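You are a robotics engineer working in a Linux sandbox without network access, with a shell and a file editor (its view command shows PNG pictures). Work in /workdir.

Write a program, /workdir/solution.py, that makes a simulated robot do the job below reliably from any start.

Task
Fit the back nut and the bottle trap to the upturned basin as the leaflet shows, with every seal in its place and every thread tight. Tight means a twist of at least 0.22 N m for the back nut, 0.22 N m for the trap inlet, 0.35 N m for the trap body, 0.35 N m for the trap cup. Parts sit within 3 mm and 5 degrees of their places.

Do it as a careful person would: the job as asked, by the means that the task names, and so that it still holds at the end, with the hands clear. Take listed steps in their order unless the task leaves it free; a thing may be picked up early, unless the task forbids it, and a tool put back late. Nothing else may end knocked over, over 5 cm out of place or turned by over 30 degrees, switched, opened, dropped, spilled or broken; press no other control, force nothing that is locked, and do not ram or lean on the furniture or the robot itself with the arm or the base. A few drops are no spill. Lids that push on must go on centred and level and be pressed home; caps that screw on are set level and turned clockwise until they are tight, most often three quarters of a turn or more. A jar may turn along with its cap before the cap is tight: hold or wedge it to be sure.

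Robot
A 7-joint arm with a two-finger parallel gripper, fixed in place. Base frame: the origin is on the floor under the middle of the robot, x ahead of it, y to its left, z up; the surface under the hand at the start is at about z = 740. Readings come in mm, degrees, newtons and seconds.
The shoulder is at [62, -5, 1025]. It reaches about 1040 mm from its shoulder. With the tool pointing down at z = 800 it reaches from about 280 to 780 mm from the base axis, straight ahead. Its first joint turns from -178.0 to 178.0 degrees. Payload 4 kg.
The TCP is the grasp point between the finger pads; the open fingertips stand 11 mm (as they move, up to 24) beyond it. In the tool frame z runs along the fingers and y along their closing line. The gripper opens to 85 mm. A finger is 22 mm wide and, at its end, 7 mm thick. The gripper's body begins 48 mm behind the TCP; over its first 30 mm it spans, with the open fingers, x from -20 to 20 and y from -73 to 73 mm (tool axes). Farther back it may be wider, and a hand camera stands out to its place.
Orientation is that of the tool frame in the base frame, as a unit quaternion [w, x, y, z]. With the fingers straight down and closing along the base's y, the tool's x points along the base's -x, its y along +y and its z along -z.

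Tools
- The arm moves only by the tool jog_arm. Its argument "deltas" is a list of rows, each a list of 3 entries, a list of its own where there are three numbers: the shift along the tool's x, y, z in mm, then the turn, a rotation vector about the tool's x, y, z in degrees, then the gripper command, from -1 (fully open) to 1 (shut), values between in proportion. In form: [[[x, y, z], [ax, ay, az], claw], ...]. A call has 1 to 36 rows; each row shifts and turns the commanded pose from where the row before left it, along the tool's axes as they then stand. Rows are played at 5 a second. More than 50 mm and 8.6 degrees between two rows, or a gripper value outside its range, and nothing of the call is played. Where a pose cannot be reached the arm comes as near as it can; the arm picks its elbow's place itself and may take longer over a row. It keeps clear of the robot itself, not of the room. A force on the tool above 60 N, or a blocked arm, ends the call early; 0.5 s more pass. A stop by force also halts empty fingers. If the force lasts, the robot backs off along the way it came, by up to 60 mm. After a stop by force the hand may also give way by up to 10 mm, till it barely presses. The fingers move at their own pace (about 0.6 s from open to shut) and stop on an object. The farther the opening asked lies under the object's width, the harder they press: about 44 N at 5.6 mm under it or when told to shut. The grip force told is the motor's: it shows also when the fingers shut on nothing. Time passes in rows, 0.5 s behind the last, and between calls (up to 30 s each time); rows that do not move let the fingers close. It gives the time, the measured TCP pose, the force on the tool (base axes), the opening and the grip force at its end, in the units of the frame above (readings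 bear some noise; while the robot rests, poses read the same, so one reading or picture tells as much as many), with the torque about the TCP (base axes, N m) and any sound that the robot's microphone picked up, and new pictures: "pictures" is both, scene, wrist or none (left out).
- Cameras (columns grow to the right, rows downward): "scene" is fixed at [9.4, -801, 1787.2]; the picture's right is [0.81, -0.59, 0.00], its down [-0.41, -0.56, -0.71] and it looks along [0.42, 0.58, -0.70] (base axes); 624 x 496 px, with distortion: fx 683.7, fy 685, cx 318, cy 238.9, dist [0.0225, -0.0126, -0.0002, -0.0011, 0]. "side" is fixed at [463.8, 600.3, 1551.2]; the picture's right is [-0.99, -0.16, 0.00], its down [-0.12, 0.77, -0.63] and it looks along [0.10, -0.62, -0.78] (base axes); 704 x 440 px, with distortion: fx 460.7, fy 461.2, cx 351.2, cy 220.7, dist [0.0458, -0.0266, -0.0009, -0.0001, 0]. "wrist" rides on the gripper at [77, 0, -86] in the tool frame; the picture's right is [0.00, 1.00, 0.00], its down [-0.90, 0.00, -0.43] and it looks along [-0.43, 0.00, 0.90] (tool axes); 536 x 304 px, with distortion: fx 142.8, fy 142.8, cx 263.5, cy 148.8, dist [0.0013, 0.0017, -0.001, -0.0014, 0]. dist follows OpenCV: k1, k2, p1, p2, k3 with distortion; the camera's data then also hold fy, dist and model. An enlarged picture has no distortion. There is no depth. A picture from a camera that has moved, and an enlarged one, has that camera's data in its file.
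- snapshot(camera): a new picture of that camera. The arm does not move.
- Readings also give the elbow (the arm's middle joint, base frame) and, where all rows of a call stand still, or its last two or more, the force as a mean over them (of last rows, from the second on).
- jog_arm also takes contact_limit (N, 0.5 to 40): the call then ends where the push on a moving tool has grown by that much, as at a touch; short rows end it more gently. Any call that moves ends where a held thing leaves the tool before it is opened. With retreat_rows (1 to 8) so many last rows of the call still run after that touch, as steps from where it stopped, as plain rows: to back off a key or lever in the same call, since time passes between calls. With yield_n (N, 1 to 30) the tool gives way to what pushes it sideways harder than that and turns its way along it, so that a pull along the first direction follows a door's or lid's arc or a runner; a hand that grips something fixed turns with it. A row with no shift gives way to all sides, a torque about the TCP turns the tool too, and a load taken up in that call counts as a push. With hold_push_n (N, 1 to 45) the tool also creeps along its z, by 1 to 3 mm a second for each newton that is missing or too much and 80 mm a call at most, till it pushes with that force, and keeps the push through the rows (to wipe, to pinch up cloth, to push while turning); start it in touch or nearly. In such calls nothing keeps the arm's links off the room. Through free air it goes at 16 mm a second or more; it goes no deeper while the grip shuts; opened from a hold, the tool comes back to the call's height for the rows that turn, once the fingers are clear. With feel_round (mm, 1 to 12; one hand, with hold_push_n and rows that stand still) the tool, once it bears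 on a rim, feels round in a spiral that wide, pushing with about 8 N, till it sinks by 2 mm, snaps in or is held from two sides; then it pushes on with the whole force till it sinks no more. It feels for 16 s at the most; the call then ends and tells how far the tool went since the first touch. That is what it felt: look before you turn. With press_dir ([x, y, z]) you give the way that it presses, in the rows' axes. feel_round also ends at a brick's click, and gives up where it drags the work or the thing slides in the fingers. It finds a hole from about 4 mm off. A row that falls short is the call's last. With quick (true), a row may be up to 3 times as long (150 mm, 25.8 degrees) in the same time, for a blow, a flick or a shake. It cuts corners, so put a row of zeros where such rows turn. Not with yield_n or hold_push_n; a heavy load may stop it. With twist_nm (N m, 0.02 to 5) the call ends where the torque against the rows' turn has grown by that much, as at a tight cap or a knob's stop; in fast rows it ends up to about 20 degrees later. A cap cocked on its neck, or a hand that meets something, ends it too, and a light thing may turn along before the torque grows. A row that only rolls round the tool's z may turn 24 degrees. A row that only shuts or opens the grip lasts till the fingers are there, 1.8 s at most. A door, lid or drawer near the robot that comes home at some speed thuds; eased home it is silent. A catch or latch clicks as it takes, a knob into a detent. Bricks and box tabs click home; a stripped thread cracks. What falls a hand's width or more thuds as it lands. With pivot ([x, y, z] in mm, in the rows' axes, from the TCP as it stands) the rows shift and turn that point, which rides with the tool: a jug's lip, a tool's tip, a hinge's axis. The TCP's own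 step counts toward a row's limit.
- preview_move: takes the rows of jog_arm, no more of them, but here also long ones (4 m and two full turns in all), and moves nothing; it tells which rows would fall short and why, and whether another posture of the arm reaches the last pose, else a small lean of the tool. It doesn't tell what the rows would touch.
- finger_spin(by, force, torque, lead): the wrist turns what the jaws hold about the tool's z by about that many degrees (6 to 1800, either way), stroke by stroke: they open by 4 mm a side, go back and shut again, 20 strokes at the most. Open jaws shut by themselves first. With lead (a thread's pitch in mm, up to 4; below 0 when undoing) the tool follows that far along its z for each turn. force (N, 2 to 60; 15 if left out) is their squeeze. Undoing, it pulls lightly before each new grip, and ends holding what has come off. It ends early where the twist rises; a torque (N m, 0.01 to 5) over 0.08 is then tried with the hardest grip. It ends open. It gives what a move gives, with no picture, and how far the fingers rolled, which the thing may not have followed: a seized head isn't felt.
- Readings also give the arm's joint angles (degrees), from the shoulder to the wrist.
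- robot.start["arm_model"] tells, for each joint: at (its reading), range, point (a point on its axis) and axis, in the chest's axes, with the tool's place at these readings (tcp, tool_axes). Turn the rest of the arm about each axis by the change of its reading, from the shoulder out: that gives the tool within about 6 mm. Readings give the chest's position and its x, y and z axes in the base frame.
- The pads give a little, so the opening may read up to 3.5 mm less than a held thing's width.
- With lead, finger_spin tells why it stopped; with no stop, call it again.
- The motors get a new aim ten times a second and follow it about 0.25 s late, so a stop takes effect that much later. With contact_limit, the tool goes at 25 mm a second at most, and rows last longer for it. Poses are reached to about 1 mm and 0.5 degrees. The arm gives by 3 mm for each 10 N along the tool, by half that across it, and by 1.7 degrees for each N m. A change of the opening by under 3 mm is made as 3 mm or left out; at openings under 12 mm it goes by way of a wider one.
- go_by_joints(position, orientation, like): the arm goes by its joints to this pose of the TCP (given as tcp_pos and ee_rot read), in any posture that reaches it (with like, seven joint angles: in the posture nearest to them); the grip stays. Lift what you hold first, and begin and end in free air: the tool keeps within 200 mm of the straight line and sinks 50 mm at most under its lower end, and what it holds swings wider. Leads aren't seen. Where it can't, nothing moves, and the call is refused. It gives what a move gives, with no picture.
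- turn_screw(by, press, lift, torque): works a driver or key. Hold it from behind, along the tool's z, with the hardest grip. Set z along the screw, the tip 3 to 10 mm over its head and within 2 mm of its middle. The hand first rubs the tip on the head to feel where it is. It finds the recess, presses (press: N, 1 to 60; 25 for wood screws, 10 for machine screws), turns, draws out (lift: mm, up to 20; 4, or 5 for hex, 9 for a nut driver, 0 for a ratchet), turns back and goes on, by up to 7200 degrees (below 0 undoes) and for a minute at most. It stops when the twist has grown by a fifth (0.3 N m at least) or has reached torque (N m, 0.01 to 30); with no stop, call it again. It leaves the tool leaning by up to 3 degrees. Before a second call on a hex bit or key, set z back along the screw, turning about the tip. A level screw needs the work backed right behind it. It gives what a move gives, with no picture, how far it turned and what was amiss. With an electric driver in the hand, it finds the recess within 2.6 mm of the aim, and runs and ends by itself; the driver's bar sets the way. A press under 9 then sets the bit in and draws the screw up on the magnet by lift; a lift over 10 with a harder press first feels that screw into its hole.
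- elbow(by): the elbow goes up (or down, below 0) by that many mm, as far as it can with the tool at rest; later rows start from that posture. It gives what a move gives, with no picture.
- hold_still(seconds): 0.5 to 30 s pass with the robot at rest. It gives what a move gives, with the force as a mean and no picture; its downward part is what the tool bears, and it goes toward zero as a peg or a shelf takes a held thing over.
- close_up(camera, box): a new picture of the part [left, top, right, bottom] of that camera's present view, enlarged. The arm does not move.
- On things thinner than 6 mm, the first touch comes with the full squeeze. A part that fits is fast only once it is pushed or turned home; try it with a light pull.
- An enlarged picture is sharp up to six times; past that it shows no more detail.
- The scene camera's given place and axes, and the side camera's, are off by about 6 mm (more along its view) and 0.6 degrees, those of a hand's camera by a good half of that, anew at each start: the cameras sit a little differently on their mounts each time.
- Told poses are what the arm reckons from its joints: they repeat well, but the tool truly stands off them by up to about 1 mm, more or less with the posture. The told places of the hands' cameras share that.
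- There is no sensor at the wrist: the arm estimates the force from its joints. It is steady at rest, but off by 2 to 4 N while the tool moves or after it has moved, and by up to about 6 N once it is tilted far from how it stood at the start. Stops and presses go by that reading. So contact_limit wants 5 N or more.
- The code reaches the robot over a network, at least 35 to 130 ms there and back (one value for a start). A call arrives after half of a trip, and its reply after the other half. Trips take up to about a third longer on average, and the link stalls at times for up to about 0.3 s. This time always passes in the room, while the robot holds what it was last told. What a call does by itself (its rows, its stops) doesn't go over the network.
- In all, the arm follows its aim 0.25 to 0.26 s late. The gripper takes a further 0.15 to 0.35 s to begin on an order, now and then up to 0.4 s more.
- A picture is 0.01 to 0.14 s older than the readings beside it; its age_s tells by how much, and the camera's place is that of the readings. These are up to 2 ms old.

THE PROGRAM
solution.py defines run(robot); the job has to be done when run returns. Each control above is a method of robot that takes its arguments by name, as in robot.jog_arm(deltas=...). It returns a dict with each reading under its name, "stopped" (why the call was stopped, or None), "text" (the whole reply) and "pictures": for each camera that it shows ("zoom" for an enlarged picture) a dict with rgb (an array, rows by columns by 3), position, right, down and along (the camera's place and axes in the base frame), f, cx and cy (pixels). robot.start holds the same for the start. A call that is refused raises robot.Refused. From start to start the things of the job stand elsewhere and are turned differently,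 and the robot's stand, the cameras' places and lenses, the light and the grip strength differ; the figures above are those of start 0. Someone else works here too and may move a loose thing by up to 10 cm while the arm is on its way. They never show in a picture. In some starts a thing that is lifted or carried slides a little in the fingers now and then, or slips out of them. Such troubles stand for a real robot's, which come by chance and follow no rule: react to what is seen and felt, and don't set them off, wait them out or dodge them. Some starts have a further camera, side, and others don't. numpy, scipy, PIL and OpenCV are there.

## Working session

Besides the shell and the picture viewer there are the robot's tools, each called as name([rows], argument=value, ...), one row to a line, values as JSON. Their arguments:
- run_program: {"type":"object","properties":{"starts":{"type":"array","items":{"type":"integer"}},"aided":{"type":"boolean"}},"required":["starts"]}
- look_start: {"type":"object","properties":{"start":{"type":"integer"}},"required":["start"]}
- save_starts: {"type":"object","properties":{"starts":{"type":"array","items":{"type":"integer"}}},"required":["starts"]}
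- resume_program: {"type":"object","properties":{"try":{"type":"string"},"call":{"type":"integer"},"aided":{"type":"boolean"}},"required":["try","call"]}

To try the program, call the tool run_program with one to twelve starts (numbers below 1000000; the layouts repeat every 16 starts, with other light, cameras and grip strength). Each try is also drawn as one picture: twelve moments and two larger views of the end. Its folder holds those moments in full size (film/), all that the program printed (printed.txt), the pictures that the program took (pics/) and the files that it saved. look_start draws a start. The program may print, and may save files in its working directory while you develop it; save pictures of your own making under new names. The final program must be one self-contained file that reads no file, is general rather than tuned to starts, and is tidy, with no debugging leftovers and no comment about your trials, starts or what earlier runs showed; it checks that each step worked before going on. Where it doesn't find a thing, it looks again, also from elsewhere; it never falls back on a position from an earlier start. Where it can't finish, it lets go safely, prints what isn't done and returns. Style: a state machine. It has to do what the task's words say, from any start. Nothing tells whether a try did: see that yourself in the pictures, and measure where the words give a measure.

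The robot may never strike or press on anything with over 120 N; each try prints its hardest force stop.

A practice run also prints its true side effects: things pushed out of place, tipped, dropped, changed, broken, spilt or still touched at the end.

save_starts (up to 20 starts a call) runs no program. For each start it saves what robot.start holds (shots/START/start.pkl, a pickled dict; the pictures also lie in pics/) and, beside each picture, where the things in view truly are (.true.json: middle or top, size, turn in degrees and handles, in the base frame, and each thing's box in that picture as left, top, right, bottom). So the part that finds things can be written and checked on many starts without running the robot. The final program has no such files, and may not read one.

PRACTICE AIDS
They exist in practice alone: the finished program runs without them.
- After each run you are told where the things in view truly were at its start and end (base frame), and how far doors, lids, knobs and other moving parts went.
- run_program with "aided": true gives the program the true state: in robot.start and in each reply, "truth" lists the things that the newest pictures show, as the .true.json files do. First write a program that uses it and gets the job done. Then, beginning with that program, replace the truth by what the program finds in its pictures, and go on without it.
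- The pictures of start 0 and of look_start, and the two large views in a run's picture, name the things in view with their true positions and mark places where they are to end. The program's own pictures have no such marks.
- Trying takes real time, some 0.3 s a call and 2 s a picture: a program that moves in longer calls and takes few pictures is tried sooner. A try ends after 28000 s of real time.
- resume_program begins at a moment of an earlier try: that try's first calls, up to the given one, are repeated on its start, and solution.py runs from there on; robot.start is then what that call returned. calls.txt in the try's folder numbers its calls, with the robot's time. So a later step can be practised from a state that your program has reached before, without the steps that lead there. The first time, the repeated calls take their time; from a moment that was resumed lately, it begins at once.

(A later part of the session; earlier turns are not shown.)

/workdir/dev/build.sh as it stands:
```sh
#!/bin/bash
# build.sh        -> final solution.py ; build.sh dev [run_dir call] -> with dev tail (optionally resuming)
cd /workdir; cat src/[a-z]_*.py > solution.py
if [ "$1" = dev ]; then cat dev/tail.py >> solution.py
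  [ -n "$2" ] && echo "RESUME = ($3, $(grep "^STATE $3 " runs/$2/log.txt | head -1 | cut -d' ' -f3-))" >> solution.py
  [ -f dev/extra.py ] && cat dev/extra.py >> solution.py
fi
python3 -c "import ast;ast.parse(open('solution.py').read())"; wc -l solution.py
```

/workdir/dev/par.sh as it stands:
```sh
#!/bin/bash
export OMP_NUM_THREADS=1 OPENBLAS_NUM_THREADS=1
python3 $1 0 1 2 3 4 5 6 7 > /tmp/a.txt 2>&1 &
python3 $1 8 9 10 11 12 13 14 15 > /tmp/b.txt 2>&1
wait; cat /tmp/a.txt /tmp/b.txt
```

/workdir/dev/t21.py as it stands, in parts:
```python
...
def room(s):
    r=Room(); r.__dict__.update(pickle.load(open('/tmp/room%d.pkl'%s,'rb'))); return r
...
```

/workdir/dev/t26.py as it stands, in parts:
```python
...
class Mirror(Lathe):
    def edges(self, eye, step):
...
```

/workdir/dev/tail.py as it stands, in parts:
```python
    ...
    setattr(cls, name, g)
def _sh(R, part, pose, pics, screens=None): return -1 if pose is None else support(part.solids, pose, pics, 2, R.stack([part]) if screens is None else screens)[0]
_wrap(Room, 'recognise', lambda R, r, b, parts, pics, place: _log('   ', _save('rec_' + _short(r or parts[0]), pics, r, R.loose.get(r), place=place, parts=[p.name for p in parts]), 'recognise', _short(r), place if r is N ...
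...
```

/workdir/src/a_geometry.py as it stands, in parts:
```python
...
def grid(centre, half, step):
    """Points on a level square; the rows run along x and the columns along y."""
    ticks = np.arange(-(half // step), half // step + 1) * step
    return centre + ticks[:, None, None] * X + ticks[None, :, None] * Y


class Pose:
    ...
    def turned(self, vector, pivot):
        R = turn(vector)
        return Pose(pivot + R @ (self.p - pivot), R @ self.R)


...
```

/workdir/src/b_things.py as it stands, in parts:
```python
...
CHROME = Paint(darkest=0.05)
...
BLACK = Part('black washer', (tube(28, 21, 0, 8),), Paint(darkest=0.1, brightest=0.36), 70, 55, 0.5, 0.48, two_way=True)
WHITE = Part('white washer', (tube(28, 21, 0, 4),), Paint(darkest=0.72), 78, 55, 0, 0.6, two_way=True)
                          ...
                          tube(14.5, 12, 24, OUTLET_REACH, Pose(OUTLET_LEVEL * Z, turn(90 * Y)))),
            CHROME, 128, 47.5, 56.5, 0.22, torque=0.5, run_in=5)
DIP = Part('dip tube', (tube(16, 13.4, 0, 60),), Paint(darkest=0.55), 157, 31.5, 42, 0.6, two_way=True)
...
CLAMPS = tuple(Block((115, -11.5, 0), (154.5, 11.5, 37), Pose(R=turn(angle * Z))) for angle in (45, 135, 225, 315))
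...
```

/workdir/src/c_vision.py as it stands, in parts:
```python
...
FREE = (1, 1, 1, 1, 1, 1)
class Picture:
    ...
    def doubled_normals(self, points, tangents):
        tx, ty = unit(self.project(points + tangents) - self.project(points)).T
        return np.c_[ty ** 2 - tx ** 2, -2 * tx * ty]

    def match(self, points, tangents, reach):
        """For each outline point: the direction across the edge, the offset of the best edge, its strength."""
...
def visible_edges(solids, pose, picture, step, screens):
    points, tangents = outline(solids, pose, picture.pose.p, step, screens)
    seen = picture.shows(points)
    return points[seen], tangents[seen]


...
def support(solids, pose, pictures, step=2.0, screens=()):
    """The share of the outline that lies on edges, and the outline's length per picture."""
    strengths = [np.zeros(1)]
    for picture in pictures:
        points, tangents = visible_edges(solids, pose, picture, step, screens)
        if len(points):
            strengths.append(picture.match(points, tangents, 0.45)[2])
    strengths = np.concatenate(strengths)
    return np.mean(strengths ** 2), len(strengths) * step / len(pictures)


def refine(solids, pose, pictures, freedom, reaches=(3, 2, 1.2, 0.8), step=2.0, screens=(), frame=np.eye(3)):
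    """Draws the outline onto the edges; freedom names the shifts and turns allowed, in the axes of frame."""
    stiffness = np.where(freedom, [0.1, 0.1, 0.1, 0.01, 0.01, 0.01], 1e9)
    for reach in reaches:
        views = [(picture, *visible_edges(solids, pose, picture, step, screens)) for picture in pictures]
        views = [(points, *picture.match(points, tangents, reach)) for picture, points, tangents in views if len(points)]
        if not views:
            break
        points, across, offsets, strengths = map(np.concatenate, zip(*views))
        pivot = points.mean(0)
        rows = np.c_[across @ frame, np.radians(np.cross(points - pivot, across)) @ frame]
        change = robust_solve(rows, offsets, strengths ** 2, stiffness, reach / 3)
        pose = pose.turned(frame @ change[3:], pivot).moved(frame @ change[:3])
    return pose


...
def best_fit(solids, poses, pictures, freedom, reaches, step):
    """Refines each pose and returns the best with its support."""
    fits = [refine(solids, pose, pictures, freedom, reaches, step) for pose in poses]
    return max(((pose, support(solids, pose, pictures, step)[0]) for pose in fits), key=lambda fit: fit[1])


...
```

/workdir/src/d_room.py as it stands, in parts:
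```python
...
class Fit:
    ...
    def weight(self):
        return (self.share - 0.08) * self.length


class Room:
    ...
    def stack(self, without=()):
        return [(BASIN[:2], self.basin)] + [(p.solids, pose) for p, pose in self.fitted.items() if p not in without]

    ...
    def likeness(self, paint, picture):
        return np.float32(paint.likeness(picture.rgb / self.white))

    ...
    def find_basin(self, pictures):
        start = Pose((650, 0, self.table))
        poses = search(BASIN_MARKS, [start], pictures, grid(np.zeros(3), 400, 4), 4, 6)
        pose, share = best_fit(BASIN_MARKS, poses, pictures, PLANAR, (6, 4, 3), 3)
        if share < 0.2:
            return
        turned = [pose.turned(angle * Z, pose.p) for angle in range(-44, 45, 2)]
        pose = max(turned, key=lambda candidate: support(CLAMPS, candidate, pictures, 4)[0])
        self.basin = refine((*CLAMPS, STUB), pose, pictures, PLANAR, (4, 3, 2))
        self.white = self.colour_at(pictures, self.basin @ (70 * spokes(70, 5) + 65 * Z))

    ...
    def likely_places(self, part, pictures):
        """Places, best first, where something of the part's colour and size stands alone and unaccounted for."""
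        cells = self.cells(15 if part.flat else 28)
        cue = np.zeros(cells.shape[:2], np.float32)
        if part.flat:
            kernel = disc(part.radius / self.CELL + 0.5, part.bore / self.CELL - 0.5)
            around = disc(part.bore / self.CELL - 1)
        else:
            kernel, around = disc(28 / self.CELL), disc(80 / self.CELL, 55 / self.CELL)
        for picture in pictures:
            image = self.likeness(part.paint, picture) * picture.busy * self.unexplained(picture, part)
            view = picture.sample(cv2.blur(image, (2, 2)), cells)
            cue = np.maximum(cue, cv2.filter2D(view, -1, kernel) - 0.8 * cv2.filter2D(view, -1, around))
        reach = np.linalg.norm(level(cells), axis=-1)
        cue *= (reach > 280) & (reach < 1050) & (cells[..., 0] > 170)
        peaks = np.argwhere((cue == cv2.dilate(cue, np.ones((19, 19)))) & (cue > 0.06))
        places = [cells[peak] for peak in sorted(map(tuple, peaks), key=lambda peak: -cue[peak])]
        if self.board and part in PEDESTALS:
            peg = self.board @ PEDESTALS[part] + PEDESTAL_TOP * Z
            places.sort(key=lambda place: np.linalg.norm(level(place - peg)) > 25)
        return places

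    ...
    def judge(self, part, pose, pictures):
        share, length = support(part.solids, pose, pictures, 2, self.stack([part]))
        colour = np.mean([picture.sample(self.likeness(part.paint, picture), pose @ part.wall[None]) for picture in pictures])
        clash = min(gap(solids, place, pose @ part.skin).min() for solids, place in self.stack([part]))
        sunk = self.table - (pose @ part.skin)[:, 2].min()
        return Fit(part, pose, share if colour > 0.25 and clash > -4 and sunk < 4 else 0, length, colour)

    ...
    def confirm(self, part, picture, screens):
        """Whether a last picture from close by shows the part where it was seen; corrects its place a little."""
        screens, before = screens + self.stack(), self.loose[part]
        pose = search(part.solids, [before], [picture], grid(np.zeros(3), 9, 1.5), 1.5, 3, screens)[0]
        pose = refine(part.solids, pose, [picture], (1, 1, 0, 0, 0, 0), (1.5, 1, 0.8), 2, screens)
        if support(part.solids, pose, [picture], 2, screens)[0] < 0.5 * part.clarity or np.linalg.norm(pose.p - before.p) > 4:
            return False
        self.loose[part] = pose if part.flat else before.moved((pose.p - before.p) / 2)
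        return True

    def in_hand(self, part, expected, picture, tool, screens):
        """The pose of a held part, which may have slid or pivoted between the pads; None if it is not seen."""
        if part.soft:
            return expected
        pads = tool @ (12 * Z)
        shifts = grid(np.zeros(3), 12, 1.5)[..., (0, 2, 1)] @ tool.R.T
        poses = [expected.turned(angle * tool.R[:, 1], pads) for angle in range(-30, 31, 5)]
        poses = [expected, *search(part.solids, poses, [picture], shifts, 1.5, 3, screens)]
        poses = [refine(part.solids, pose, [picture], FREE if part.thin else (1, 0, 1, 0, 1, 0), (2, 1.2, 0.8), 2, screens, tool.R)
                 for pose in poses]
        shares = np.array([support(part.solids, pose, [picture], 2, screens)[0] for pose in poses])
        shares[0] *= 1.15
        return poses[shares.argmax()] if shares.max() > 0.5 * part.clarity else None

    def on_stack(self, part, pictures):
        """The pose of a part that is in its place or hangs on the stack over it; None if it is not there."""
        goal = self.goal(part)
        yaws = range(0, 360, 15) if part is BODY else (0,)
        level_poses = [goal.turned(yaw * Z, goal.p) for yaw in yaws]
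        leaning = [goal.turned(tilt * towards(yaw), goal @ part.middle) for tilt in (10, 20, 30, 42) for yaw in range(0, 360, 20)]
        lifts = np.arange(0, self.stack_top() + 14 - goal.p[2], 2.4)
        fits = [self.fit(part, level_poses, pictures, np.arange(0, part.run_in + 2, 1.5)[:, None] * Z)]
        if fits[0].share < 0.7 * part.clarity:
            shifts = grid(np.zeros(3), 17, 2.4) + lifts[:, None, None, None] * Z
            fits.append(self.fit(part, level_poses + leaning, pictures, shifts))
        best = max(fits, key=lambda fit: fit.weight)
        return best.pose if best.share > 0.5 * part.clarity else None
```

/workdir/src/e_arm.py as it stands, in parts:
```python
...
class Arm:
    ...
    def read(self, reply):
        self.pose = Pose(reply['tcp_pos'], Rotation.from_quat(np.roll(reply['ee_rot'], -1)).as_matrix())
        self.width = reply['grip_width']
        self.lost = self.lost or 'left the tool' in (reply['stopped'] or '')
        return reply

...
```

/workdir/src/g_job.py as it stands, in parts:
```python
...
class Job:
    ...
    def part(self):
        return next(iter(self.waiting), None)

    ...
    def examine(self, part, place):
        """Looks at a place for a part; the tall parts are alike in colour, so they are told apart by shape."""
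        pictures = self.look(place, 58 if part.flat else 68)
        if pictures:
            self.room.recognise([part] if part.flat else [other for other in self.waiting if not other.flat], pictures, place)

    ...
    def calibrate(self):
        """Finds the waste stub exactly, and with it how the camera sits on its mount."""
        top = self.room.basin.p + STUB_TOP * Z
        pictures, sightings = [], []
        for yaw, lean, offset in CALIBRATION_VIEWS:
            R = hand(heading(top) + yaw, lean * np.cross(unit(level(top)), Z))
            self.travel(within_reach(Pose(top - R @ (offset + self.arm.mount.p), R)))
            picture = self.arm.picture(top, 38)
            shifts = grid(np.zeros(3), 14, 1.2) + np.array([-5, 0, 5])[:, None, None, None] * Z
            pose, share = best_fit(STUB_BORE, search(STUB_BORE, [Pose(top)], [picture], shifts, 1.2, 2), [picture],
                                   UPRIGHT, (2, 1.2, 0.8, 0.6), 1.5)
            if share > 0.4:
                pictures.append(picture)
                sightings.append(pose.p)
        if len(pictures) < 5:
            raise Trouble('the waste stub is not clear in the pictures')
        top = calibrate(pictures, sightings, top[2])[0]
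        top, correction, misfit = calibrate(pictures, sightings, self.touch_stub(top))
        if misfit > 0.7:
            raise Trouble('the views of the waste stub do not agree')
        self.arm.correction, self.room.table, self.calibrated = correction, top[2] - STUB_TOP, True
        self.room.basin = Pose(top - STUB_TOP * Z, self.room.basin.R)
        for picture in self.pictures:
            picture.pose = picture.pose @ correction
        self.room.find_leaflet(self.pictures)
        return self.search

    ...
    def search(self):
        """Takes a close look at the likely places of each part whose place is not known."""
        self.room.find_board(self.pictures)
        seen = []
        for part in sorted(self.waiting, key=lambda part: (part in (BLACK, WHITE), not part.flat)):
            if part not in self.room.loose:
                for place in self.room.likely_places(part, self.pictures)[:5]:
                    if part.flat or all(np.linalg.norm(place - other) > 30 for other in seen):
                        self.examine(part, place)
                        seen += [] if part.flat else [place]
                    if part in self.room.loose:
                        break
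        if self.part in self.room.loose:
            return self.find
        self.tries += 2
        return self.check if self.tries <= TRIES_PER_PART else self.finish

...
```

View /workdir/start0/pics/000_scene.png

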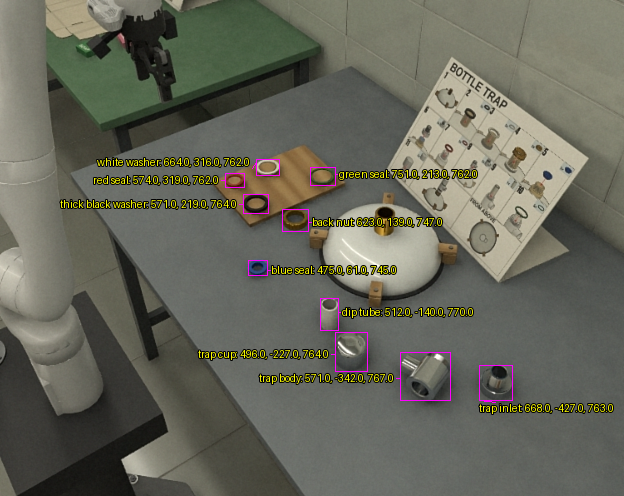

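```bash
cd /workdir; python3 - <<'E'
import re
def sub(f,a,b):
    s=open(f).read(); assert s.count(a)==1,(f,a,s.count(a)); open(f,'w').write(s.replace(a,b))
sub('src/c_vision.py','''def refine(solids''','''def even_support(solids, pose, pictures, screens):
    """Like support, but low unless the edges show in every picture and in every direction."""
    shares, length = [], 0
    for picture in pictures:
        points, tangents = visible_edges(solids, pose, picture, 2, screens)
        if len(points) < 5:
            shares += [0] * 4
            continue
        strengths, normals = picture.match(points, tangents, 0.45)[2], picture.doubled_normals(points, tangents)
        bins = np.rint(np.arctan2(normals[:, 1], normals[:, 0]) * 2 / np.pi) % 4
        shares += [np.mean(strengths[bins == k] ** 2) for k in range(4) if np.sum(bins == k) > 3]
        length += 2 * len(points) / len(pictures)
    return np.exp(np.mean(np.log(np.add(shares or 0, 0.02)))) - 0.02, length


def refine(solids''')
sub('src/c_vision.py','''    """The share of the outline that lies on edges, and the outline's length per picture."""''','''    """The share of the outline that lies on edges."""''')
sub('src/c_vision.py','''    strengths = np.concatenate(strengths)
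    return np.mean(strengths ** 2), len(strengths) * step / len(pictures)''','''    return np.mean(np.concatenate(strengths) ** 2)''')
sub('src/c_vision.py','''"""Like support, but low unless the edges show in every picture and in every direction."""''','''"""Like support, but low unless edges show in every picture and direction; also the outline's length."""''')
sub('src/c_vision.py','support(solids, pose, pictures, step)[0])','support(solids, pose, pictures, step))')
sub('src/d_room.py','support(CLAMPS, candidate, pictures, 4)[0]','support(CLAMPS, candidate, pictures, 4)')
sub('src/d_room.py','share, length = support(part.solids, pose, pictures, 2, self.stack([part]))','share, length = even_support(part.solids, pose, pictures, self.stack([part]))')
sub('src/d_room.py','support(part.solids, pose, [picture], 2, screens)[0] < 0.5','support(part.solids, pose, [picture], 2, screens) < 0.5')
sub('src/d_room.py','return (self.share - 0.08) * self.length','return (self.share - 0.05) * self.length')
sub('src/d_room.py','image = self.likeness(part.paint, picture) * picture.busy','image = self.likeness(part.paint if part.flat else CHROME, picture) * picture.busy')
a=open('src/d_room.py').read(); i=a.index("        pads = tool @ (12 * Z)"); j=a.index("    def on_stack")
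a=a[:i]+'''        shifts = grid(np.zeros(3), 12, 1.5)[..., (0, 2, 1)] @ tool.R.T
        pivoted = [expected.turned(angle * tool.R[:, 1], tool @ (12 * Z)) for angle in range(-30, 31, 5)]
        guesses = [(expected, (1, 1, 0, 0, 0, 0))]
        guesses += [(pose, (1, 1, 1, 0, 1, 0)) for pose in search(part.solids, pivoted, [picture], shifts, 1.5, 3, screens)]
        poses = [refine(part.solids, pose, [picture], FREE if part.thin else freedom, (2, 1.2, 0.8), 2, screens, tool.R)
                 for pose, freedom in guesses]
        shares = np.array([support(part.solids, pose, [picture], 2, screens) for pose in poses])
        shares[0] *= 1.15
        return poses[shares.argmax()] if shares.max() > 0.5 * part.clarity else None

'''+a[j:]
open('src/d_room.py','w').write(a)
sub('src/g_job.py','np.array([-5, 0, 5])[:, None, None, None]','np.arange(-12, 13, 4)[:, None, None, None]')
sub('src/g_job.py','key=lambda part: (part in (BLACK, WHITE), not part.flat))','key=lambda part: not part.flat)')
sub('src/g_job.py','''        if pictures:
            self.room.recognise''','''        if len(pictures) > 1:
            self.room.recognise''')
sub('dev/tail.py',"support(part.solids, pose, pics, 2, R.stack([part]) if screens is None else screens)[0]","even_support(part.solids, pose, pics, R.stack([part]))[0] if screens is None else support(part.solids, pose, pics, 2, screens)")
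E
ls /tmp/room*.pkl | wc -l; time dev/par.sh dev/t21.py
```

```text
16
0  | bla 0.52 c1.0 e1.9 t0/0 | whi 0.65 c1.0 e1.9 t0/0 | red 0.56 c0.9 e1.6 t0/0 | gre 0.57 c0.8 e2.1 t0/0 | nut 0.33 c0.9 e1.6 t0/0 | blu 0.60 c1.0 e0.8 t0/0 | tub 0.65 c0.6 e2.1 t0/0 | cup 0.20 c1.0 e1.3 t0/0 | inl 0.37 c0.9 e1.6 t0/0 | bod 0.20 c1.0 e1.7 t89/90 29s
1  | bla 0.55 c1.0 e0.8 t0/0 | whi 0.67 c1.0 e0.9 t0/0 | red 0.52 c0.9 e0.4 t0/0 | gre 0.56 c0.8 e0.7 t0/0 | nut 0.34 c0.9 e0.6 t0/0 | blu 0.61 c1.0 e1.6 t0/0 | tub 0.66 c0.6 e0.9 t0/0 | cup 0.29 c1.0 e1.2 t0/0 | inl 0.37 c0.9 e1.5 t0/0 | bod 0.24 c1.0 e1.3 t89/90 27s
2  | bla 0.48 c0.9 e1.3 t0/0 | whi 0.65 c1.0 e1.1 t0/0 | red 0.52 c0.9 e0.5 t0/0 | gre 0.51 c0.8 e0.8 t0/0 | nut 0.26 c0.6 e1.7 t10/14 | blu 0.51 c1.0 e1.0 t0/0 | tub 0.59 c0.3 e0.7 t0/0 | cup 0.20 c1.0 e1.3 t0/0 | inl 0.35 c0.9 e1.2 t0/0 | bod 0.19 c1.0 e1.6 t89/90 29s
3  | bla 0.54 c1.0 e0.5 t0/0 | whi 0.61 c1.0 e0.2 t0/0 | red 0.51 c0.9 e0.5 t0/0 | gre 0.56 c0.8 e0.6 t0/0 | nut 0.29 c0.8 e0.7 t0/0 | blu 0.57 c0.9 e0.5 t0/0 | tub 0.67 c0.6 e0.3 t0/0 | cup 0.26 c1.0 e1.2 t0/0 | inl 0.33 c0.9 e1.0 t0/0 | bod 0.23 c1.0 e0.6 t90/90 32s
4  | bla 0.44 c0.9 e0.9 t0/0 | whi 0.62 c1.0 e1.4 t0/0 | red 0.44 c0.9 e0.4 t0/0 | gre 0.44 c0.8 e0.9 t0/0 | nut 0.24 c0.7 e1.3 t12/16 | blu 0.51 c0.9 e0.9 t0/0 | tub 0.54 c0.7 e1.8 t0/0 | cup 0.20 c1.0 e1.5 t0/0 | inl 0.27 c0.8 e2.2 t0/0 | bod 0.18 c1.0 e1.2 t89/90 32s
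5  | bla 0.53 c1.0 e0.6 t0/0 | whi 0.64 c1.0 e0.6 t0/0 | red 0.54 c0.9 e0.7 t0/0 | gre 0.56 c0.9 e0.4 t0/0 | nut 0.25 c0.8 e0.6 t0/0 | blu 0.61 c1.0 e0.5 t0/0 | tub 0.65 c0.6 e1.4 t0/0 | cup 0.30 c1.0 e1.4 t0/0 | inl 0.30 c0.9 e1.1 t0/0 | bod 0.24 c1.0 e1.1 t90/90 30s
6  | bla 0.51 c1.0 e0.7 t0/0 | whi 0.63 c1.0 e1.1 t0/0 | red 0.52 c0.9 e1.3 t0/0 | gre 0.52 c0.9 e1.0 t0/0 | nut 0.31 c0.8 e1.1 t0/0 | blu 0.50 c1.0 e1.2 t0/0 | tub 0.61 c0.7 e0.8 t0/0 | cup 0.24 c1.0 e0.7 t0/0 | inl 0.32 c0.9 e0.7 t0/0 | bod 0.22 c1.0 e0.4 t89/90 32s
7  | bla 0.49 c1.0 e1.0 t0/0 | whi 0.67 c1.0 e0.9 t0/0 | red 0.57 c0.9 e1.1 t0/0 | gre 0.59 c0.9 e0.5 t0/0 | nut 0.36 c1.0 e1.0 t0/0 | blu 0.60 c1.0 e1.8 t0/0 | tub 0.66 c0.6 e0.8 t0/0 | cup 0.24 c1.0 e1.0 t0/0 | inl 0.38 c0.9 e0.3 t0/0 | bod 0.22 c1.0 e1.0 t90/90 32s
8  | bla 0.47 c0.9 e1.5 t0/0 | whi 0.63 c1.0 e1.7 t0/0 | red 0.48 c0.9 e1.7 t0/0 | gre 0.50 c0.9 e1.7 t0/0 | nut 0.27 c0.9 e1.5 t0/0 | blu 0.53 c1.0 e1.7 t0/0 | tub 0.56 c0.6 e0.2 t0/0 | cup 0.19 c1.0 e1.1 t0/0 | inl 0.30 c0.9 e1.3 t0/0 | bod 0.15 c1.0 e0.6 t89/90 54s
9  | bla 0.55 c1.0 e0.3 t0/0 | whi 0.69 c1.0 e0.6 t0/0 | red 0.58 c0.9 e0.4 t0/0 | gre 0.61 c0.9 e0.9 t0/0 | nut 0.25 c0.6 e0.6 t8/20 | blu 0.56 c0.9 e0.1 t32/33 | tub 0.68 c0.7 e1.8 t0/0 | cup 0.28 c1.0 e1.4 t0/0 | inl 0.34 c0.9 e1.1 t0/0 | bod 0.22 c1.0 e0.8 t90/90 40s
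10  | bla 0.44 c1.0 e0.8 t0/0 | whi 0.64 c1.0 e1.6 t0/0 | red 0.47 c1.0 e1.4 t0/0 | gre 0.48 c0.8 e1.4 t0/0 | nut 0.24 c0.7 e0.9 t10/13 | blu 0.53 c1.0 e1.4 t0/0 | tub 0.58 c0.6 e1.6 t0/0 | cup 0.19 c1.0 e2.8 t0/0 | inl 0.29 c0.9 e1.9 t0/0 | bod 0.25 c1.0 e1.0 t90/90 32s
11  | bla 0.51 c1.0 e1.1 t0/0 | whi 0.64 c1.0 e0.7 t0/0 | red 0.53 c0.9 e0.6 t0/0 | gre 0.51 c0.9 e1.0 t0/0 | nut 0.31 c0.9 e0.7 t0/0 | blu 0.56 c1.0 e1.5 t0/0 | tub 0.62 c0.7 e1.7 t0/0 | cup 0.22 c0.9 e1.7 t0/0 | inl 0.30 c0.9 e2.0 t0/0 | bod 0.28 c1.0 e2.0 t90/90 32s
12  | bla 0.57 c1.0 e1.4 t0/0 | whi 0.68 c1.0 e0.8 t0/0 | red 0.55 c0.9 e1.1 t0/0 | gre 0.57 c0.9 e0.9 t0/0 | nut 0.33 c0.8 e1.2 t0/0 | blu 0.63 c1.0 e0.3 t0/0 | tub 0.64 c0.8 e0.3 t0/0 | cup 0.24 c1.0 e0.8 t0/0 | inl 0.35 c0.9 e0.7 t0/0 | bod 0.30 c1.0 e1.1 t89/90 31s
13  | bla 0.52 c1.0 e0.3 t0/0 | whi 0.66 c1.0 e0.3 t0/0 | red 0.55 c0.9 e0.6 t0/0 | gre 0.56 c0.9 e0.4 t0/0 | nut 0.30 c0.9 e0.4 t0/0 | blu 0.59 c1.0 e0.2 t0/0 | tub 0.65 c0.7 e0.5 t0/0 | cup 0.22 c1.0 e0.8 t0/0 | inl 0.34 c0.9 e0.5 t0/0 | bod 0.22 c1.0 e0.3 t89/90 32s
14  | bla 0.55 c1.0 e0.8 t0/0 | whi 0.68 c1.0 e0.6 t0/0 | red 0.57 c0.9 e1.0 t0/0 | gre 0.60 c0.9 e1.3 t0/0 | nut 0.33 c0.9 e0.3 t0/0 | blu 0.66 c1.0 e0.6 t0/0 | tub 0.67 c0.7 e0.4 t0/0 | cup 0.29 c1.0 e0.7 t0/0 | inl 0.35 c0.9 e0.2 t0/0 | bod 0.25 c1.0 e0.5 t89/90 31s
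15  | bla 0.45 c1.0 e1.3 t0/0 | whi 0.62 c1.0 e1.2 t0/0 | red 0.52 c0.9 e1.2 t0/0 | gre 0.53 c0.9 e1.2 t0/0 | nut 0.27 c0.9 e0.6 t0/0 | blu 0.39 c1.0 e2.2 t0/0 | tub 0.63 c0.7 e0.3 t0/0 | cup 0.21 c1.0 e0.6 t0/0 | inl 0.31 c0.9 e1.9 t0/0 | bod 0.25 c1.0 e0.5 t89/90 32s
real	4m44.841s
user	8m34.284s
sys	0m1.193s
```

```bash
cd /workdir; sed -i "s/CHROME, 128, 47.5, 56.5, 0.22/CHROME, 128, 47.5, 56.5, 0.2/" src/b_things.py; dev/build.sh dev
```

```text
1632 solution.py
```

run_program(starts=[0,7], aided=true)

```text
start 0: the program ran to its end; ended at 1020 s after 512 calls; force stops 0; side effects: none; picture: runs/032_start0/film.png
truly, at the start (base frame, mm): thick black washer middle [571.0, 219.0, 764.0], turned -92.0 degrees; white washer middle [664.0, 316.0, 762.0], turned -92.0 degrees; blue seal middle [475.0, 61.0, 745.0], turned 49.0 degrees; red seal middle [574.0, 319.0, 762.0], turned -92.0 degrees; dip tube middle [512.0, -140.0, 770.0], turned 90.0 degrees; green seal middle [751.0, 213.0, 762.0], turned -92.0 degrees; back nut middle [623.0, 139.0, 747.0], turned 149.0 degrees; trap inlet middle [668.0, -427.0, 763.0], turned -65.0 degrees; trap body middle [571.0, -342.0, 767.0], turned 109.0 degrees; trap cup middle [496.0, -227.0, 764.0], turned -95.0 degrees
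truly, at the end (base frame, mm): thick black washer middle [718.0, -50.0, 814.0], turned -92.0 degrees; white washer middle [719.0, -49.0, 820.0], turned -137.0 degrees; blue seal middle [717.0, -49.0, 860.0], turned 168.0 degrees; red seal middle [574.0, 319.0, 762.0], turned -92.0 degrees; dip tube middle [512.0, -140.0, 770.0], turned 90.0 degrees; green seal middle [751.0, 213.0, 762.0], turned -92.0 degrees; back nut middle [718.0, -50.0, 829.0], turned 112.0 degrees; trap inlet middle [718.0, -50.0, 873.0], turned -97.0 degrees; trap body middle [571.0, -342.0, 767.0], turned 109.0 degrees; trap cup middle [496.0, -227.0, 764.0], turned -95.0 degrees
#512 Not done: trap inlet, red seal, trap body, dip tube, green seal, trap cup
calls 512 clock 1020 cpu 125

start 7: the program ran to its end; ended at 1355 s after 583 calls; force stops 0; side effects: none; picture: runs/032_start7/film.png
truly, at the start (base frame, mm): thick black washer middle [522.0, 51.0, 764.0], turned -92.0 degrees; white washer middle [616.0, 148.0, 762.0], turned -92.0 degrees; blue seal middle [405.0, -72.0, 745.0], turned -76.0 degrees; red seal middle [526.0, 151.0, 762.0], turned -92.0 degrees; dip tube middle [531.0, -320.0, 770.0], turned -102.0 degrees; green seal middle [702.0, 45.0, 762.0], turned -92.0 degrees; back nut middle [492.0, 271.0, 747.0], turned 67.0 degrees; trap inlet middle [460.0, -274.0, 763.0], turned 105.0 degrees; trap body middle [691.0, -422.0, 767.0], turned 104.0 degrees; trap cup middle [507.0, -439.0, 764.0], turned -137.0 degrees; seal board middle [614.0, 98.0, 751.0], turned -92.0 degrees
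truly, at the end (base frame, mm): thick black washer middle [618.0, -150.0, 814.0], turned -123.0 degrees; white washer middle [619.0, -150.0, 820.0], turned -93.0 degrees; blue seal middle [618.0, -149.0, 853.0], turned -83.0 degrees; red seal middle [618.0, -150.0, 865.0], turned -94.0 degrees; dip tube middle [618.0, -149.0, 927.0], turned -97.0 degrees; green seal middle [618.0, -150.0, 925.0], turned -105.0 degrees; back nut middle [618.0, -150.0, 829.0], turned 60.0 degrees; trap inlet middle [618.0, -150.0, 866.0], turned 101.0 degrees; trap body middle [615.0, -161.0, 903.0], turned -103.0 degrees; trap cup middle [618.0, -150.0, 951.0], turned 35.0 degrees
#250 trap inlet: pick: stopped in row 4: the held thing left the tool; the commanded pose is now the meas
#583 The trap is fitted.
calls 583 clock 1355 cpu 222
```

```bash
cd /workdir; dev/lg 032_start7 170
```

```text
#0 t0 BEGIN black w85.1 tries0
#1 t13 SURVEY black w85.1 tries0
#11 t25 CALIBRATE black w85.1 tries0
    cal 7 [ 617.8 -149.4  854.7] [ 1.   0.7 -6.4] [ 0.1  0.  -0.1] 0.22
    feel left [-0.3 -0.5 -9.8]
    cal 7 [ 617.8 -149.5  854.4] [ 1.   0.6 -6.1] [ 0.1  0.  -0.1] 0.22
#32 t63 SEARCH black w31.7 tries0
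    z001 board [612.8  99.2 739.7]
    z002 recognise black [522.5  51.2 759.7] 0.58 err[ 0.5  0.2 -0.3] tilt0/0
    z003 recognise white [615.6 148.4 759.7] 0.69 err[-0.4  0.4 -0.3] tilt0/0
    z004 recognise nut [491.9 271.7 739.7] 0.35 err[-0.1  0.7  0.2] tilt0/0
    z005 recognise blue [404.8 -71.4 739.7] 0.58 err[-0.2  0.6  0.2] tilt0/0
    z006 recognise red [525.7 151.2 759.7] 0.59 err[-0.3  0.2  0.2] tilt0/0
    z007 recognise green [702.3  45.4 759.7] 0.61 err[ 0.3  0.4 -0.3] tilt0/0
    z008 recognise cup [ 507.1 -438.4  739.7] 0.25 err[ 0.1  0.6 -0.3] tilt0/0
    z009 recognise inlet [ 460.2 -273.4  739.7] 0.38 err[0.2 0.6 0.2] tilt0/0
    z010 recognise body [ 659.8 -440.7  767.2] 0.29 err[0.3 0.4 0.1] tilt90/90 yaw103/104
    z011 recognise tube [ 531.2 -319.2  739.7] 0.61 err[ 0.2  0.8 -0.3] tilt0/0
#93 t195 FIND black w85.1 tries0
    z012 recognise black [522.4  51.1 759.7] 0.59 err[ 0.4  0.1 -0.3] tilt0/0
#99 t215 PICK black w85.1 tries0
    grasp pitch 0 open 71 lean 0
    z013 confirm True [-1.4 -0.4 -0. ] 0.58 err[-1.  -0.2 -0.3] tilt0/0
    feel left [0.3 0.2 0.2]
#106 t226 CARRY black w55.7 tries0
    z014 in_hand [ 1.1 -0.5 -2. ] [ 0.  -1.7 -0. ] 0.50 err[-0.4  0.8 -0. ] tilt2/1 exp err[-1.1 -0.2 -2. ] tilt0/1
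#111 t231 PLACE black w55.7 tries0
    feel left [ 0.6  0.  -4.9]
#118 t243 CHECK black w71.7 tries0
    z015 on_stack [ 0.3 -0.1  1. ] 0.55 err[-0.   0.5  0.7] tilt2/0
#125 t254 FIND white w85.1 tries0
    z016 recognise white [615.9 148.1 759.7] 0.70 err[-0.1  0.1 -0.3] tilt0/0
#131 t262 PICK white w85.1 tries0
    grasp pitch 0 open 71 lean 0
    z017 confirm True [-0.2 -0.2  0. ] 0.68 err[-0.3 -0.1 -0.3] tilt0/0
    feel left [0.4 0.5 0. ]
#140 t277 CARRY white w55.7 tries0
    z018 in_hand [-0.3 -0.6 -1. ] [-0.  -2.2 -0. ] 0.43 err[-0.2  0.5  0.1] tilt2/0 exp err[-0.2 -0.2 -0.9] tilt0/0
#145 t283 PLACE white w55.7 tries0
    feel left [-0.6  0.1 -3.2]
#152 t293 CHECK white w71.7 tries0
    z019 on_stack [ 1.  -0.2 -0.9] 0.48 err[-0.3  0.4 -1.2] tilt4/0
#159 t302 FIND nut w85.1 tries0
    z020 recognise nut [491.8 271.8 739.7] 0.35 err[-0.2  0.8  0.2] tilt0/0
#165 t311 PICK nut w85.1 tries0
    grasp pitch 0 open 70 lean 0
    z021 confirm True [ 0.1 -0.2  0. ] 0.33 err[-0.1  0.6  0.2] tilt0/0
    feel left [-0.1  0.2  0.6]
#174 t323 CARRY nut w54.4 tries0
    z022 in_hand [ 0.  -0.8 -0. ] [-0. -0.  0.] 0.30 err[ 0.3  0.7 -0.1] tilt0/0 exp err[-0.1  0.  -0.1] tilt0/0
#179 t329 PLACE nut w54.4 tries0
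    feel left [-0.3 -0.1 -2.7]
#185 t338 TIGHTEN nut w70.7 tries0
     ! finger_spin ['fingers rolled: 900.0'] 
     ! finger_spin ['fingers rolled: 171.0', 'stopped: the twist at the wrist rose to the torque asked for'] 
#194 t442 CHECK nut w66.9 tries0
    z023 on_stack [0.2 0.3 0.9] 0.30 err[-0.   0.7  1.1] tilt1/0
#201 t451 FIND blue w85.1 tries0
    z024 recognise blue [404.5 -71.4 739.7] 0.57 err[-0.5  0.6  0.2] tilt0/0
#207 t458 PICK blue w85.1 tries0
    grasp pitch 8 open 54 lean 8
    z025 confirm True [-0.5  0.1  0. ] 0.57 err[-1.   0.7  0.2] tilt0/0
    feel left [-0.2 -0.7 -0.4]
#216 t470 CARRY blue w22.7 tries0
    z026 in_hand [0. 0. 0.] [0. 0. 0.] 0.08 err[-0.2  0.2  0.5] tilt0/0 exp err[-0.2  0.2  0.5] tilt0/0
#221 t475 PLACE blue w22.7 tries0
    feel left [ 0.4  0.3 -8. ]
#228 t482 CHECK blue w54.4 tries0
    z027 on_stack [-0.4  0.5  0.3] 0.64 err[-0.5  0.1  0.6] tilt1/0
#235 t492 FIND inlet w85.1 tries0
    z028 recognise inlet [ 460.5 -273.1  739.7] 0.34 err[0.5 0.9 0.2] tilt0/0
#241 t500 PICK inlet w85.1 tries0
    grasp pitch 0 open 70 lean 0
    z029 confirm True [-0.5 -0.1  0. ] 0.37 err[-0.   0.8  0.2] tilt0/0
    feel left [ 0.4 -0.1  0.2]
     ! jog_arm ['stopped in row 4: the held thing left the tool; the commanded pose is now the measured one'] 
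  >> trap inlet: pick: stopped in row 4: the held thing left the tool; the commanded pose is now the measured one
#250 t529 RECOVER inlet w30.7 tries1
#250 t529 LET_GO inlet w30.7 tries1
#252 t532 FIND inlet w70.4 tries1
    z030 recognise inlet [ 461.1 -273.2  739.7] 0.34 err[0.1 0.8 0.2] tilt0/0
#259 t540 PICK inlet w85.1 tries1
    grasp pitch 0 open 70 lean 0
    z031 confirm True [-0.3  0.3 -0. ] 0.37 err[-0.2  1.1  0.2] tilt0/0
    feel left [-0.3  0.8  1.4]
#268 t567 CARRY inlet w51.8 tries1
    z032 in_hand [-0.3 -1.1 -0. ] [ 0.  0. -0.] 0.43 err[-0.5  0.3 -1. ] tilt0/0 exp err[ 0.1 -0.7 -1. ] tilt0/0
#273 t572 PLACE inlet w51.8 tries1
    feel left [-0.4  0.2 -9.4]
     ! jog_arm [] chest axes: [[1.0, 0.0, 0.0003], [0.0, 1.0, -0.0001], [-0.0003, 0.0001, 1.0]]
    feel left [ 0.3 -0.2 -1.3]
#279 t596 TIGHTEN inlet w70.7 tries1
     ! finger_spin ['fingers rolled: 940.0'] 
     ! finger_spin ['fingers rolled: 142.0', 'stopped: the twist at the wrist rose to the torque asked for'] 
#288 t694 CHECK inlet w68.8 tries1
    z033 on_stack [ 0.2 -0.  -0.1] 0.45 err[0.1 0.4 0.2] tilt0/0
#295 t704 FIND red w85.1 tries0
    z034 recognise red [525.9 151.4 759.7] 0.59 err[-0.1  0.4  0.2] tilt0/0
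#301 t711 UNSEAT red w85.1 tries0
    feel left [ 0.8 -1.1 -0.2]
#312 t729 FIND red w30.4 tries1
    z035 recognise red [516.8 160.3 759.7] 0.47 err[-0.2  0.3 -0.8] tilt0/6
#319 t737 UNSEAT red w84.8 tries1
    feel left [0.2 0.1 0.7]
#330 t755 FIND red w30.4 tries2
    z036 recognise red [522.1 149.5 760.1] 0.58 err[ 0.3  1.  -0.5] tilt12/12
#337 t763 PICK red w85.1 tries2
    grasp pitch 16 open 17 lean 4
    z037 confirm True [ 0.3 -0.   0. ] 0.52 err[ 0.6  1.  -0.5] tilt12/12
    feel left [-0.7  0.8  0.7]
#346 t776 CARRY red w9.6 tries2
    z038 in_hand [-0.1 -0.7 -1.5] [-0.1 -1.5 -0.4] 0.44 err[-0.2 -0.5 -0.3] tilt1/1 exp err[ 0.1 -1.5 -1.6] tilt1/1
#351 t781 PLACE red w9.6 tries2
    feel left [-0.4 -0.5 -1.5]
#358 t789 CHECK red w17.3 tries2
    z039 on_stack [ 0.3 -0.4  0. ] 0.44 err[0.1 0.1 0.3] tilt0/0
#365 t798 FIND body w85.1 tries0
    z040 recognise body [ 659.9 -440.8  767.3] 0.24 err[0.3 0.4 0.2] tilt90/90 yaw104/104
#371 t808 PICK body w85.1 tries0
    grasp None
    grasp None
    grasp pitch 104 open 85 lean 15
    z041 confirm True [-0.3 -0.1  0. ] 0.34 err[-0.1  0.3  0.2] tilt90/90 yaw104/104
    feel left [ 1.1 -0.9  0.4]
#379 t838 SET_DOWN body w77.1 tries0
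    feel left [ 0.3  0.5 -9.7]
#384 t851 FIND body w85.1 tries1
    z042 recognise body [ 448.  -330.9  768. ] 0.22 err[-0.4  1.2  1.5] tilt90/90 yaw-44/-45
#390 t858 PICK body w85.1 tries1
    grasp None
    grasp pitch 45 open 85 lean 45
    z043 confirm True [-0.2  0.1 -0. ] 0.34 err[-0.5  1.3  1.5] tilt90/90 yaw-44/-45
    feel left [-0.4 -0.8  1. ]
#398 t891 SET_DOWN body w78.7 tries1
    feel left [-0.4  0.  -2.8]
#403 t902 FIND body w85.1 tries2
    z044 recognise body [ 418.2 -350.1  739.7] 0.32 err[-0.3  0.1 -0.3] tilt0/0 yaw158/159
#409 t911 PICK body w85.1 tries2
    grasp pitch 0 open 63 lean 0
    z045 confirm True [0.1 0.1 0. ] 0.36 err[-0.2  0.3 -0.3] tilt0/0 yaw158/159
    feel left [-0.3  0.1  0.9]
#418 t938 CARRY body w48.6 tries2
    z046 in_hand [-1.  -0.1 -0. ] [-0.  0.  0.] 0.35 err[-0.3 -0.  -1.1] tilt0/0 yaw90/91 exp err[-0.1 -1.1 -1.1] tilt0/0 yaw90/91
#423 t943 PLACE body w48.6 tries2
    feel left [ 0.  -0.1 -1.9]
#429 t951 TIGHTEN body w64.0 tries2
     ! finger_spin ['fingers rolled: 840.0'] 
     ! finger_spin ['fingers rolled: 70.0', 'stopped: the twist at the wrist rose to the torque asked for'] 
#438 t1046 CHECK body w61.4 tries2
    z047 on_stack [ 0.2 -0.4 -0.1] 0.35 err[ 1.8  0.  -0.3] tilt0/0 yaw-91/-99
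#445 t1056 FIND tube w85.1 tries0
    z048 recognise tube [ 531.2 -319.1  739.7] 0.64 err[ 0.2  0.9 -0.3] tilt0/0
#451 t1068 PICK tube w85.1 tries0
    grasp pitch 0 open 47 lean 0
    z049 confirm True [-0.  -0.1 -0. ] 0.70 err[ 0.2  0.8 -0.3] tilt0/0
    feel left [ 0.3 -0.3 -0.5]
#460 t1085 CARRY tube w32.0 tries0
    z050 in_hand [ 0.9 -0.3  0. ] [ 0. -0.  0.] 0.38 err[-0.1  0.   0.2] tilt0/0 exp err[-0.8  0.7  0.2] tilt0/0
#465 t1090 PLACE tube w31.4 tries0
    feel left [-0.5 -0.2 -3.5]
#470 t1100 CHECK tube w48.0 tries0
    z051 on_stack [ 0.3  1.2 -0.2] 0.54 err[ 0.   0.4 -0.5] tilt1/0
#477 t1110 FIND green w85.1 tries0
    z052 recognise green [695.8  49.6 759.7] 0.59 err[-0.2  0.6 -0.3] tilt0/0
#483 t1120 UNSEAT green w85.1 tries0
    feel left [-0.4  0.4  0.2]
#494 t1139 FIND green w30.1 tries1
    z053 recognise green [697.6  43.4 759.7] 0.57 err[-0.4  0.4 -0.3] tilt0/0
#501 t1148 UNSEAT green w85.1 tries1
    feel left [0.4 0.7 0.6]
#510 t1164 FIND green w30.4 tries2
    z054 recognise green [699.3  31.7 759.8] 0.59 err[-0.5  0.2 -0.2] tilt16/16
#517 t1172 PICK green w84.8 tries2
    grasp pitch 16 open 17 lean 2
    z055 confirm True [ 0.1  0.2 -0. ] 0.48 err[-0.4  0.4 -0.2] tilt16/16
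    feel left [ 0.1  0.3 -0. ]
#523 t1203 CARRY green w6.4 tries2
    z056 in_hand [-0.2 -0.6 -1.3] [-2.1 -0.7 -0.2] 0.46 err[-0.1  0.2  0.3] tilt2/2 exp err[ 0.5 -0.5 -0.8] tilt0/2
#528 t1208 PLACE green w6.4 tries2
    feel left [ 0.2 -0.1 -0.1]
#535 t1215 CHECK green w16.6 tries2
    z057 on_stack [-0.1  0.5  0.7] 0.48 err[-0.3  1.   0.5] tilt1/0
#542 t1224 FIND cup w85.1 tries0
    z058 recognise cup [ 507.5 -438.4  739.7] 0.28 err[ 0.5  0.6 -0.3] tilt0/0
#548 t1233 PICK cup w85.1 tries0
    grasp pitch 0 open 74 lean 0
    z059 confirm True [-0.1 -0.2 -0. ] 0.23 err[ 0.4  0.4 -0.3] tilt0/0
    feel left [-0.1 -0.1  0.5]
#557 t1249 CARRY cup w57.6 tries0
    z060 in_hand [-1.4 -0.7  0. ] [ 0.  0. -0.] 0.25 err[-1.1  0.6 -0.4] tilt0/0 exp err[ 0.2 -0.2 -0.4] tilt0/0
#562 t1255 PLACE cup w57.6 tries0
    feel left [ 0.4 -0.2 -2.6]
#568 t1263 TIGHTEN cup w74.2 tries0
     ! finger_spin ['fingers rolled: 872.0', 'stopped: the twist at the wrist rose to the torque asked for'] 
#575 t1341 CHECK cup w72.0 tries0
    z061 on_stack [ 0.3  0.6 -0.7] 0.31 err[-0.1  0.7 -0.9] tilt1/0
#582 t1352 FINISH - w85.1 tries0
  >> The trap is fitted.
```

View /workdir/runs/032_start7/film.png

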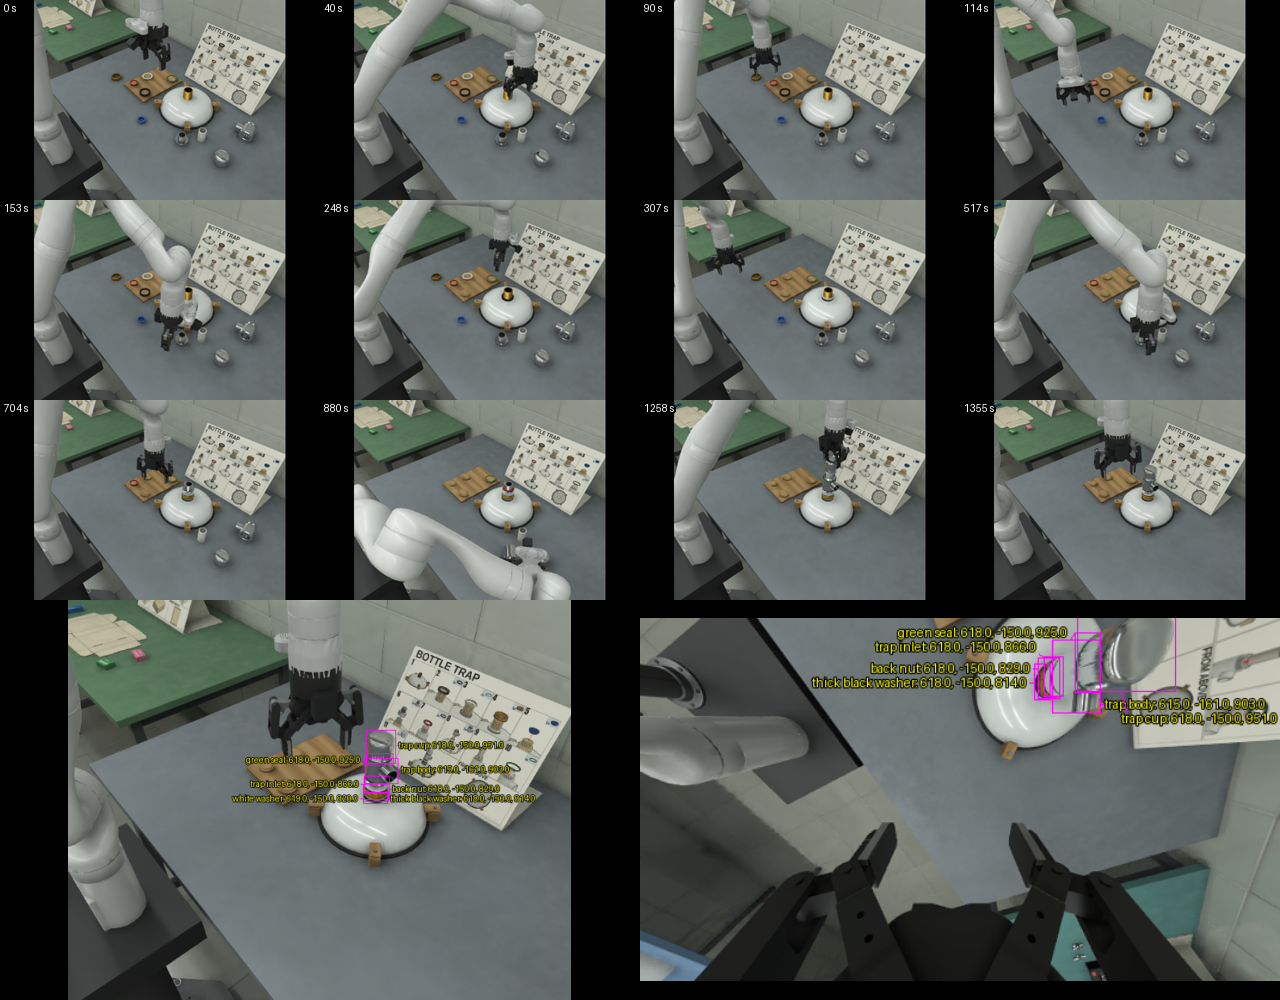

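```bash
cd /workdir; dev/lg 032_start0 170 | sed -n '/FIND blue/,$p' | head -60
```

```text
#199 t426 FIND blue w85.1 tries0
    z024 recognise blue [475.1  60.3 739.7] 0.54 err[ 0.1 -0.7  0.2] tilt0/0
#205 t434 PICK blue w85.1 tries0
    grasp pitch 0 open 54 lean 0
    z025 confirm True [-0.4 -0.1 -0. ] 0.55 err[-0.4 -0.9  0.2] tilt0/0
    feel left [0.5 0.4 0.2]
#214 t446 CARRY blue w24.4 tries0
    z026 in_hand [0. 0. 0.] [0. 0. 0.] 0.11 err[-0.5  0.1  0.5] tilt0/0 exp err[-0.5  0.1  0.5] tilt0/0
#219 t451 PLACE blue w24.4 tries0
    feel left [-0.1 -0.  -6.7]
#226 t459 CHECK blue w53.9 tries0
    z027 on_stack [3.1 3.7 0.3] 0.33 err[-0.6 -0.9 -6.5] tilt2/180
#233 t468 NUDGE blue w84.7 tries1
#247 t491 CHECK blue w58.7 tries1
    z028 on_stack [-1.   0.7  0.4] 0.32 err[-0.4 -0.9 -6.3] tilt1/180
#254 t500 FIND inlet w85.1 tries0
    z029 recognise inlet [ 667.4 -428.   739.7] 0.37 err[-0.6 -1.   0.2] tilt0/0
#260 t513 PICK inlet w85.1 tries0
    grasp pitch 8 open 70 lean 8
    z030 confirm True [-0.8  0.3 -0. ] 0.33 err[-1.4 -0.7  0.2] tilt0/0
    feel left [0.8 0.  0.5]
#269 t542 CARRY inlet w53.7 tries0
    z031 in_hand [0.6 0.8 0. ] [-0.  0. -0.] 0.32 err[-1.3 -1.  -0.3] tilt0/1 exp err[-1.6 -0.1 -0.3] tilt0/1
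#274 t548 PLACE inlet w53.7 tries0
    feel left [-0.1 -0.2 -2.6]
#280 t556 TIGHTEN inlet w70.8 tries0
     ! finger_spin ['fingers rolled: 11.0', 'stopped: the twist at the wrist rose to the torque asked for'] 
#288 t574 CHECK inlet w66.9 tries0
    z032 on_stack [-0.2  0.1  7.3] 0.42 err[-0.7 -0.6  0.6] tilt0/0
#295 t585 TIGHTEN inlet w85.1 tries1
     ! finger_spin ['fingers rolled: 0.0', 'stopped: the twist at the wrist rose to the torque asked for'] 
#301 t604 CHECK inlet w68.4 tries1
    z033 on_stack [-0.   0.2  7.2] 0.43 err[-0.6 -0.6  0.4] tilt1/0
#308 t612 TIGHTEN inlet w85.1 tries2
     ! finger_spin ['fingers rolled: 0.0', 'stopped: the twist at the wrist rose to the torque asked for'] 
#317 t634 CHECK inlet w68.9 tries2
    z034 on_stack [-0.1  0.2  7.3] 0.43 err[-0.6 -0.5  0.5] tilt0/0
#324 t644 TIGHTEN inlet w85.1 tries3
     ! finger_spin ['fingers rolled: 0.0', 'stopped: the twist at the wrist rose to the torque asked for'] 
#333 t666 CHECK inlet w67.1 tries3
    z035 on_stack [-0.1  0.3  7.5] 0.42 err[-0.7 -0.5  0.7] tilt1/0
#340 t674 TIGHTEN inlet w85.1 tries4
     ! finger_spin ['fingers rolled: 1.0', 'stopped: the twist at the wrist rose to the torque asked for'] 
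#349 t695 CHECK inlet w66.9 tries4
    z036 on_stack [-0.   0.   7.2] 0.43 err[-0.5 -0.7  0.5] tilt0/0
#356 t704 TIGHTEN inlet w85.1 tries5
     ! finger_spin ['fingers rolled: 15.0', 'stopped: the twist at the wrist rose to the torque asked for'] 
#365 t727 CHECK inlet w67.5 tries5
    z037 on_stack [-0.   0.1  7.1] 0.42 err[-0.6 -0.7  0.4] tilt1/0
#372 t735 TIGHTEN inlet w85.1 tries6
     ! finger_spin ['fingers rolled: 2.0', 'stopped: the twist at the wrist rose to the torque asked for'] 
#381 t757 CHECK inlet w66.9 tries6
    z038 on_stack [-0.2  0.1  7.2] 0.43 err[-0.7 -0.6  0.4] tilt0/0
#388 t767 TIGHTEN inlet w85.1 tries7
     ! finger_spin ['fingers rolled: 0.0', 'stopped: the twist at the wrist rose to the torque asked for'] 
#397 t789 CHECK inlet w67.1 tries7
    z039 on_stack [0.  0.1 7. ] 0.42 err[-0.5 -0.8  0.3] tilt1/0
#404 t797 TIGHTEN inlet w85.1 tries8
     ! finger_spin ['fingers rolled: 1.0', 'stopped: the twist at the wrist rose to the torque asked for'] 
#410 t817 CHECK inlet w66.9 tries8
```

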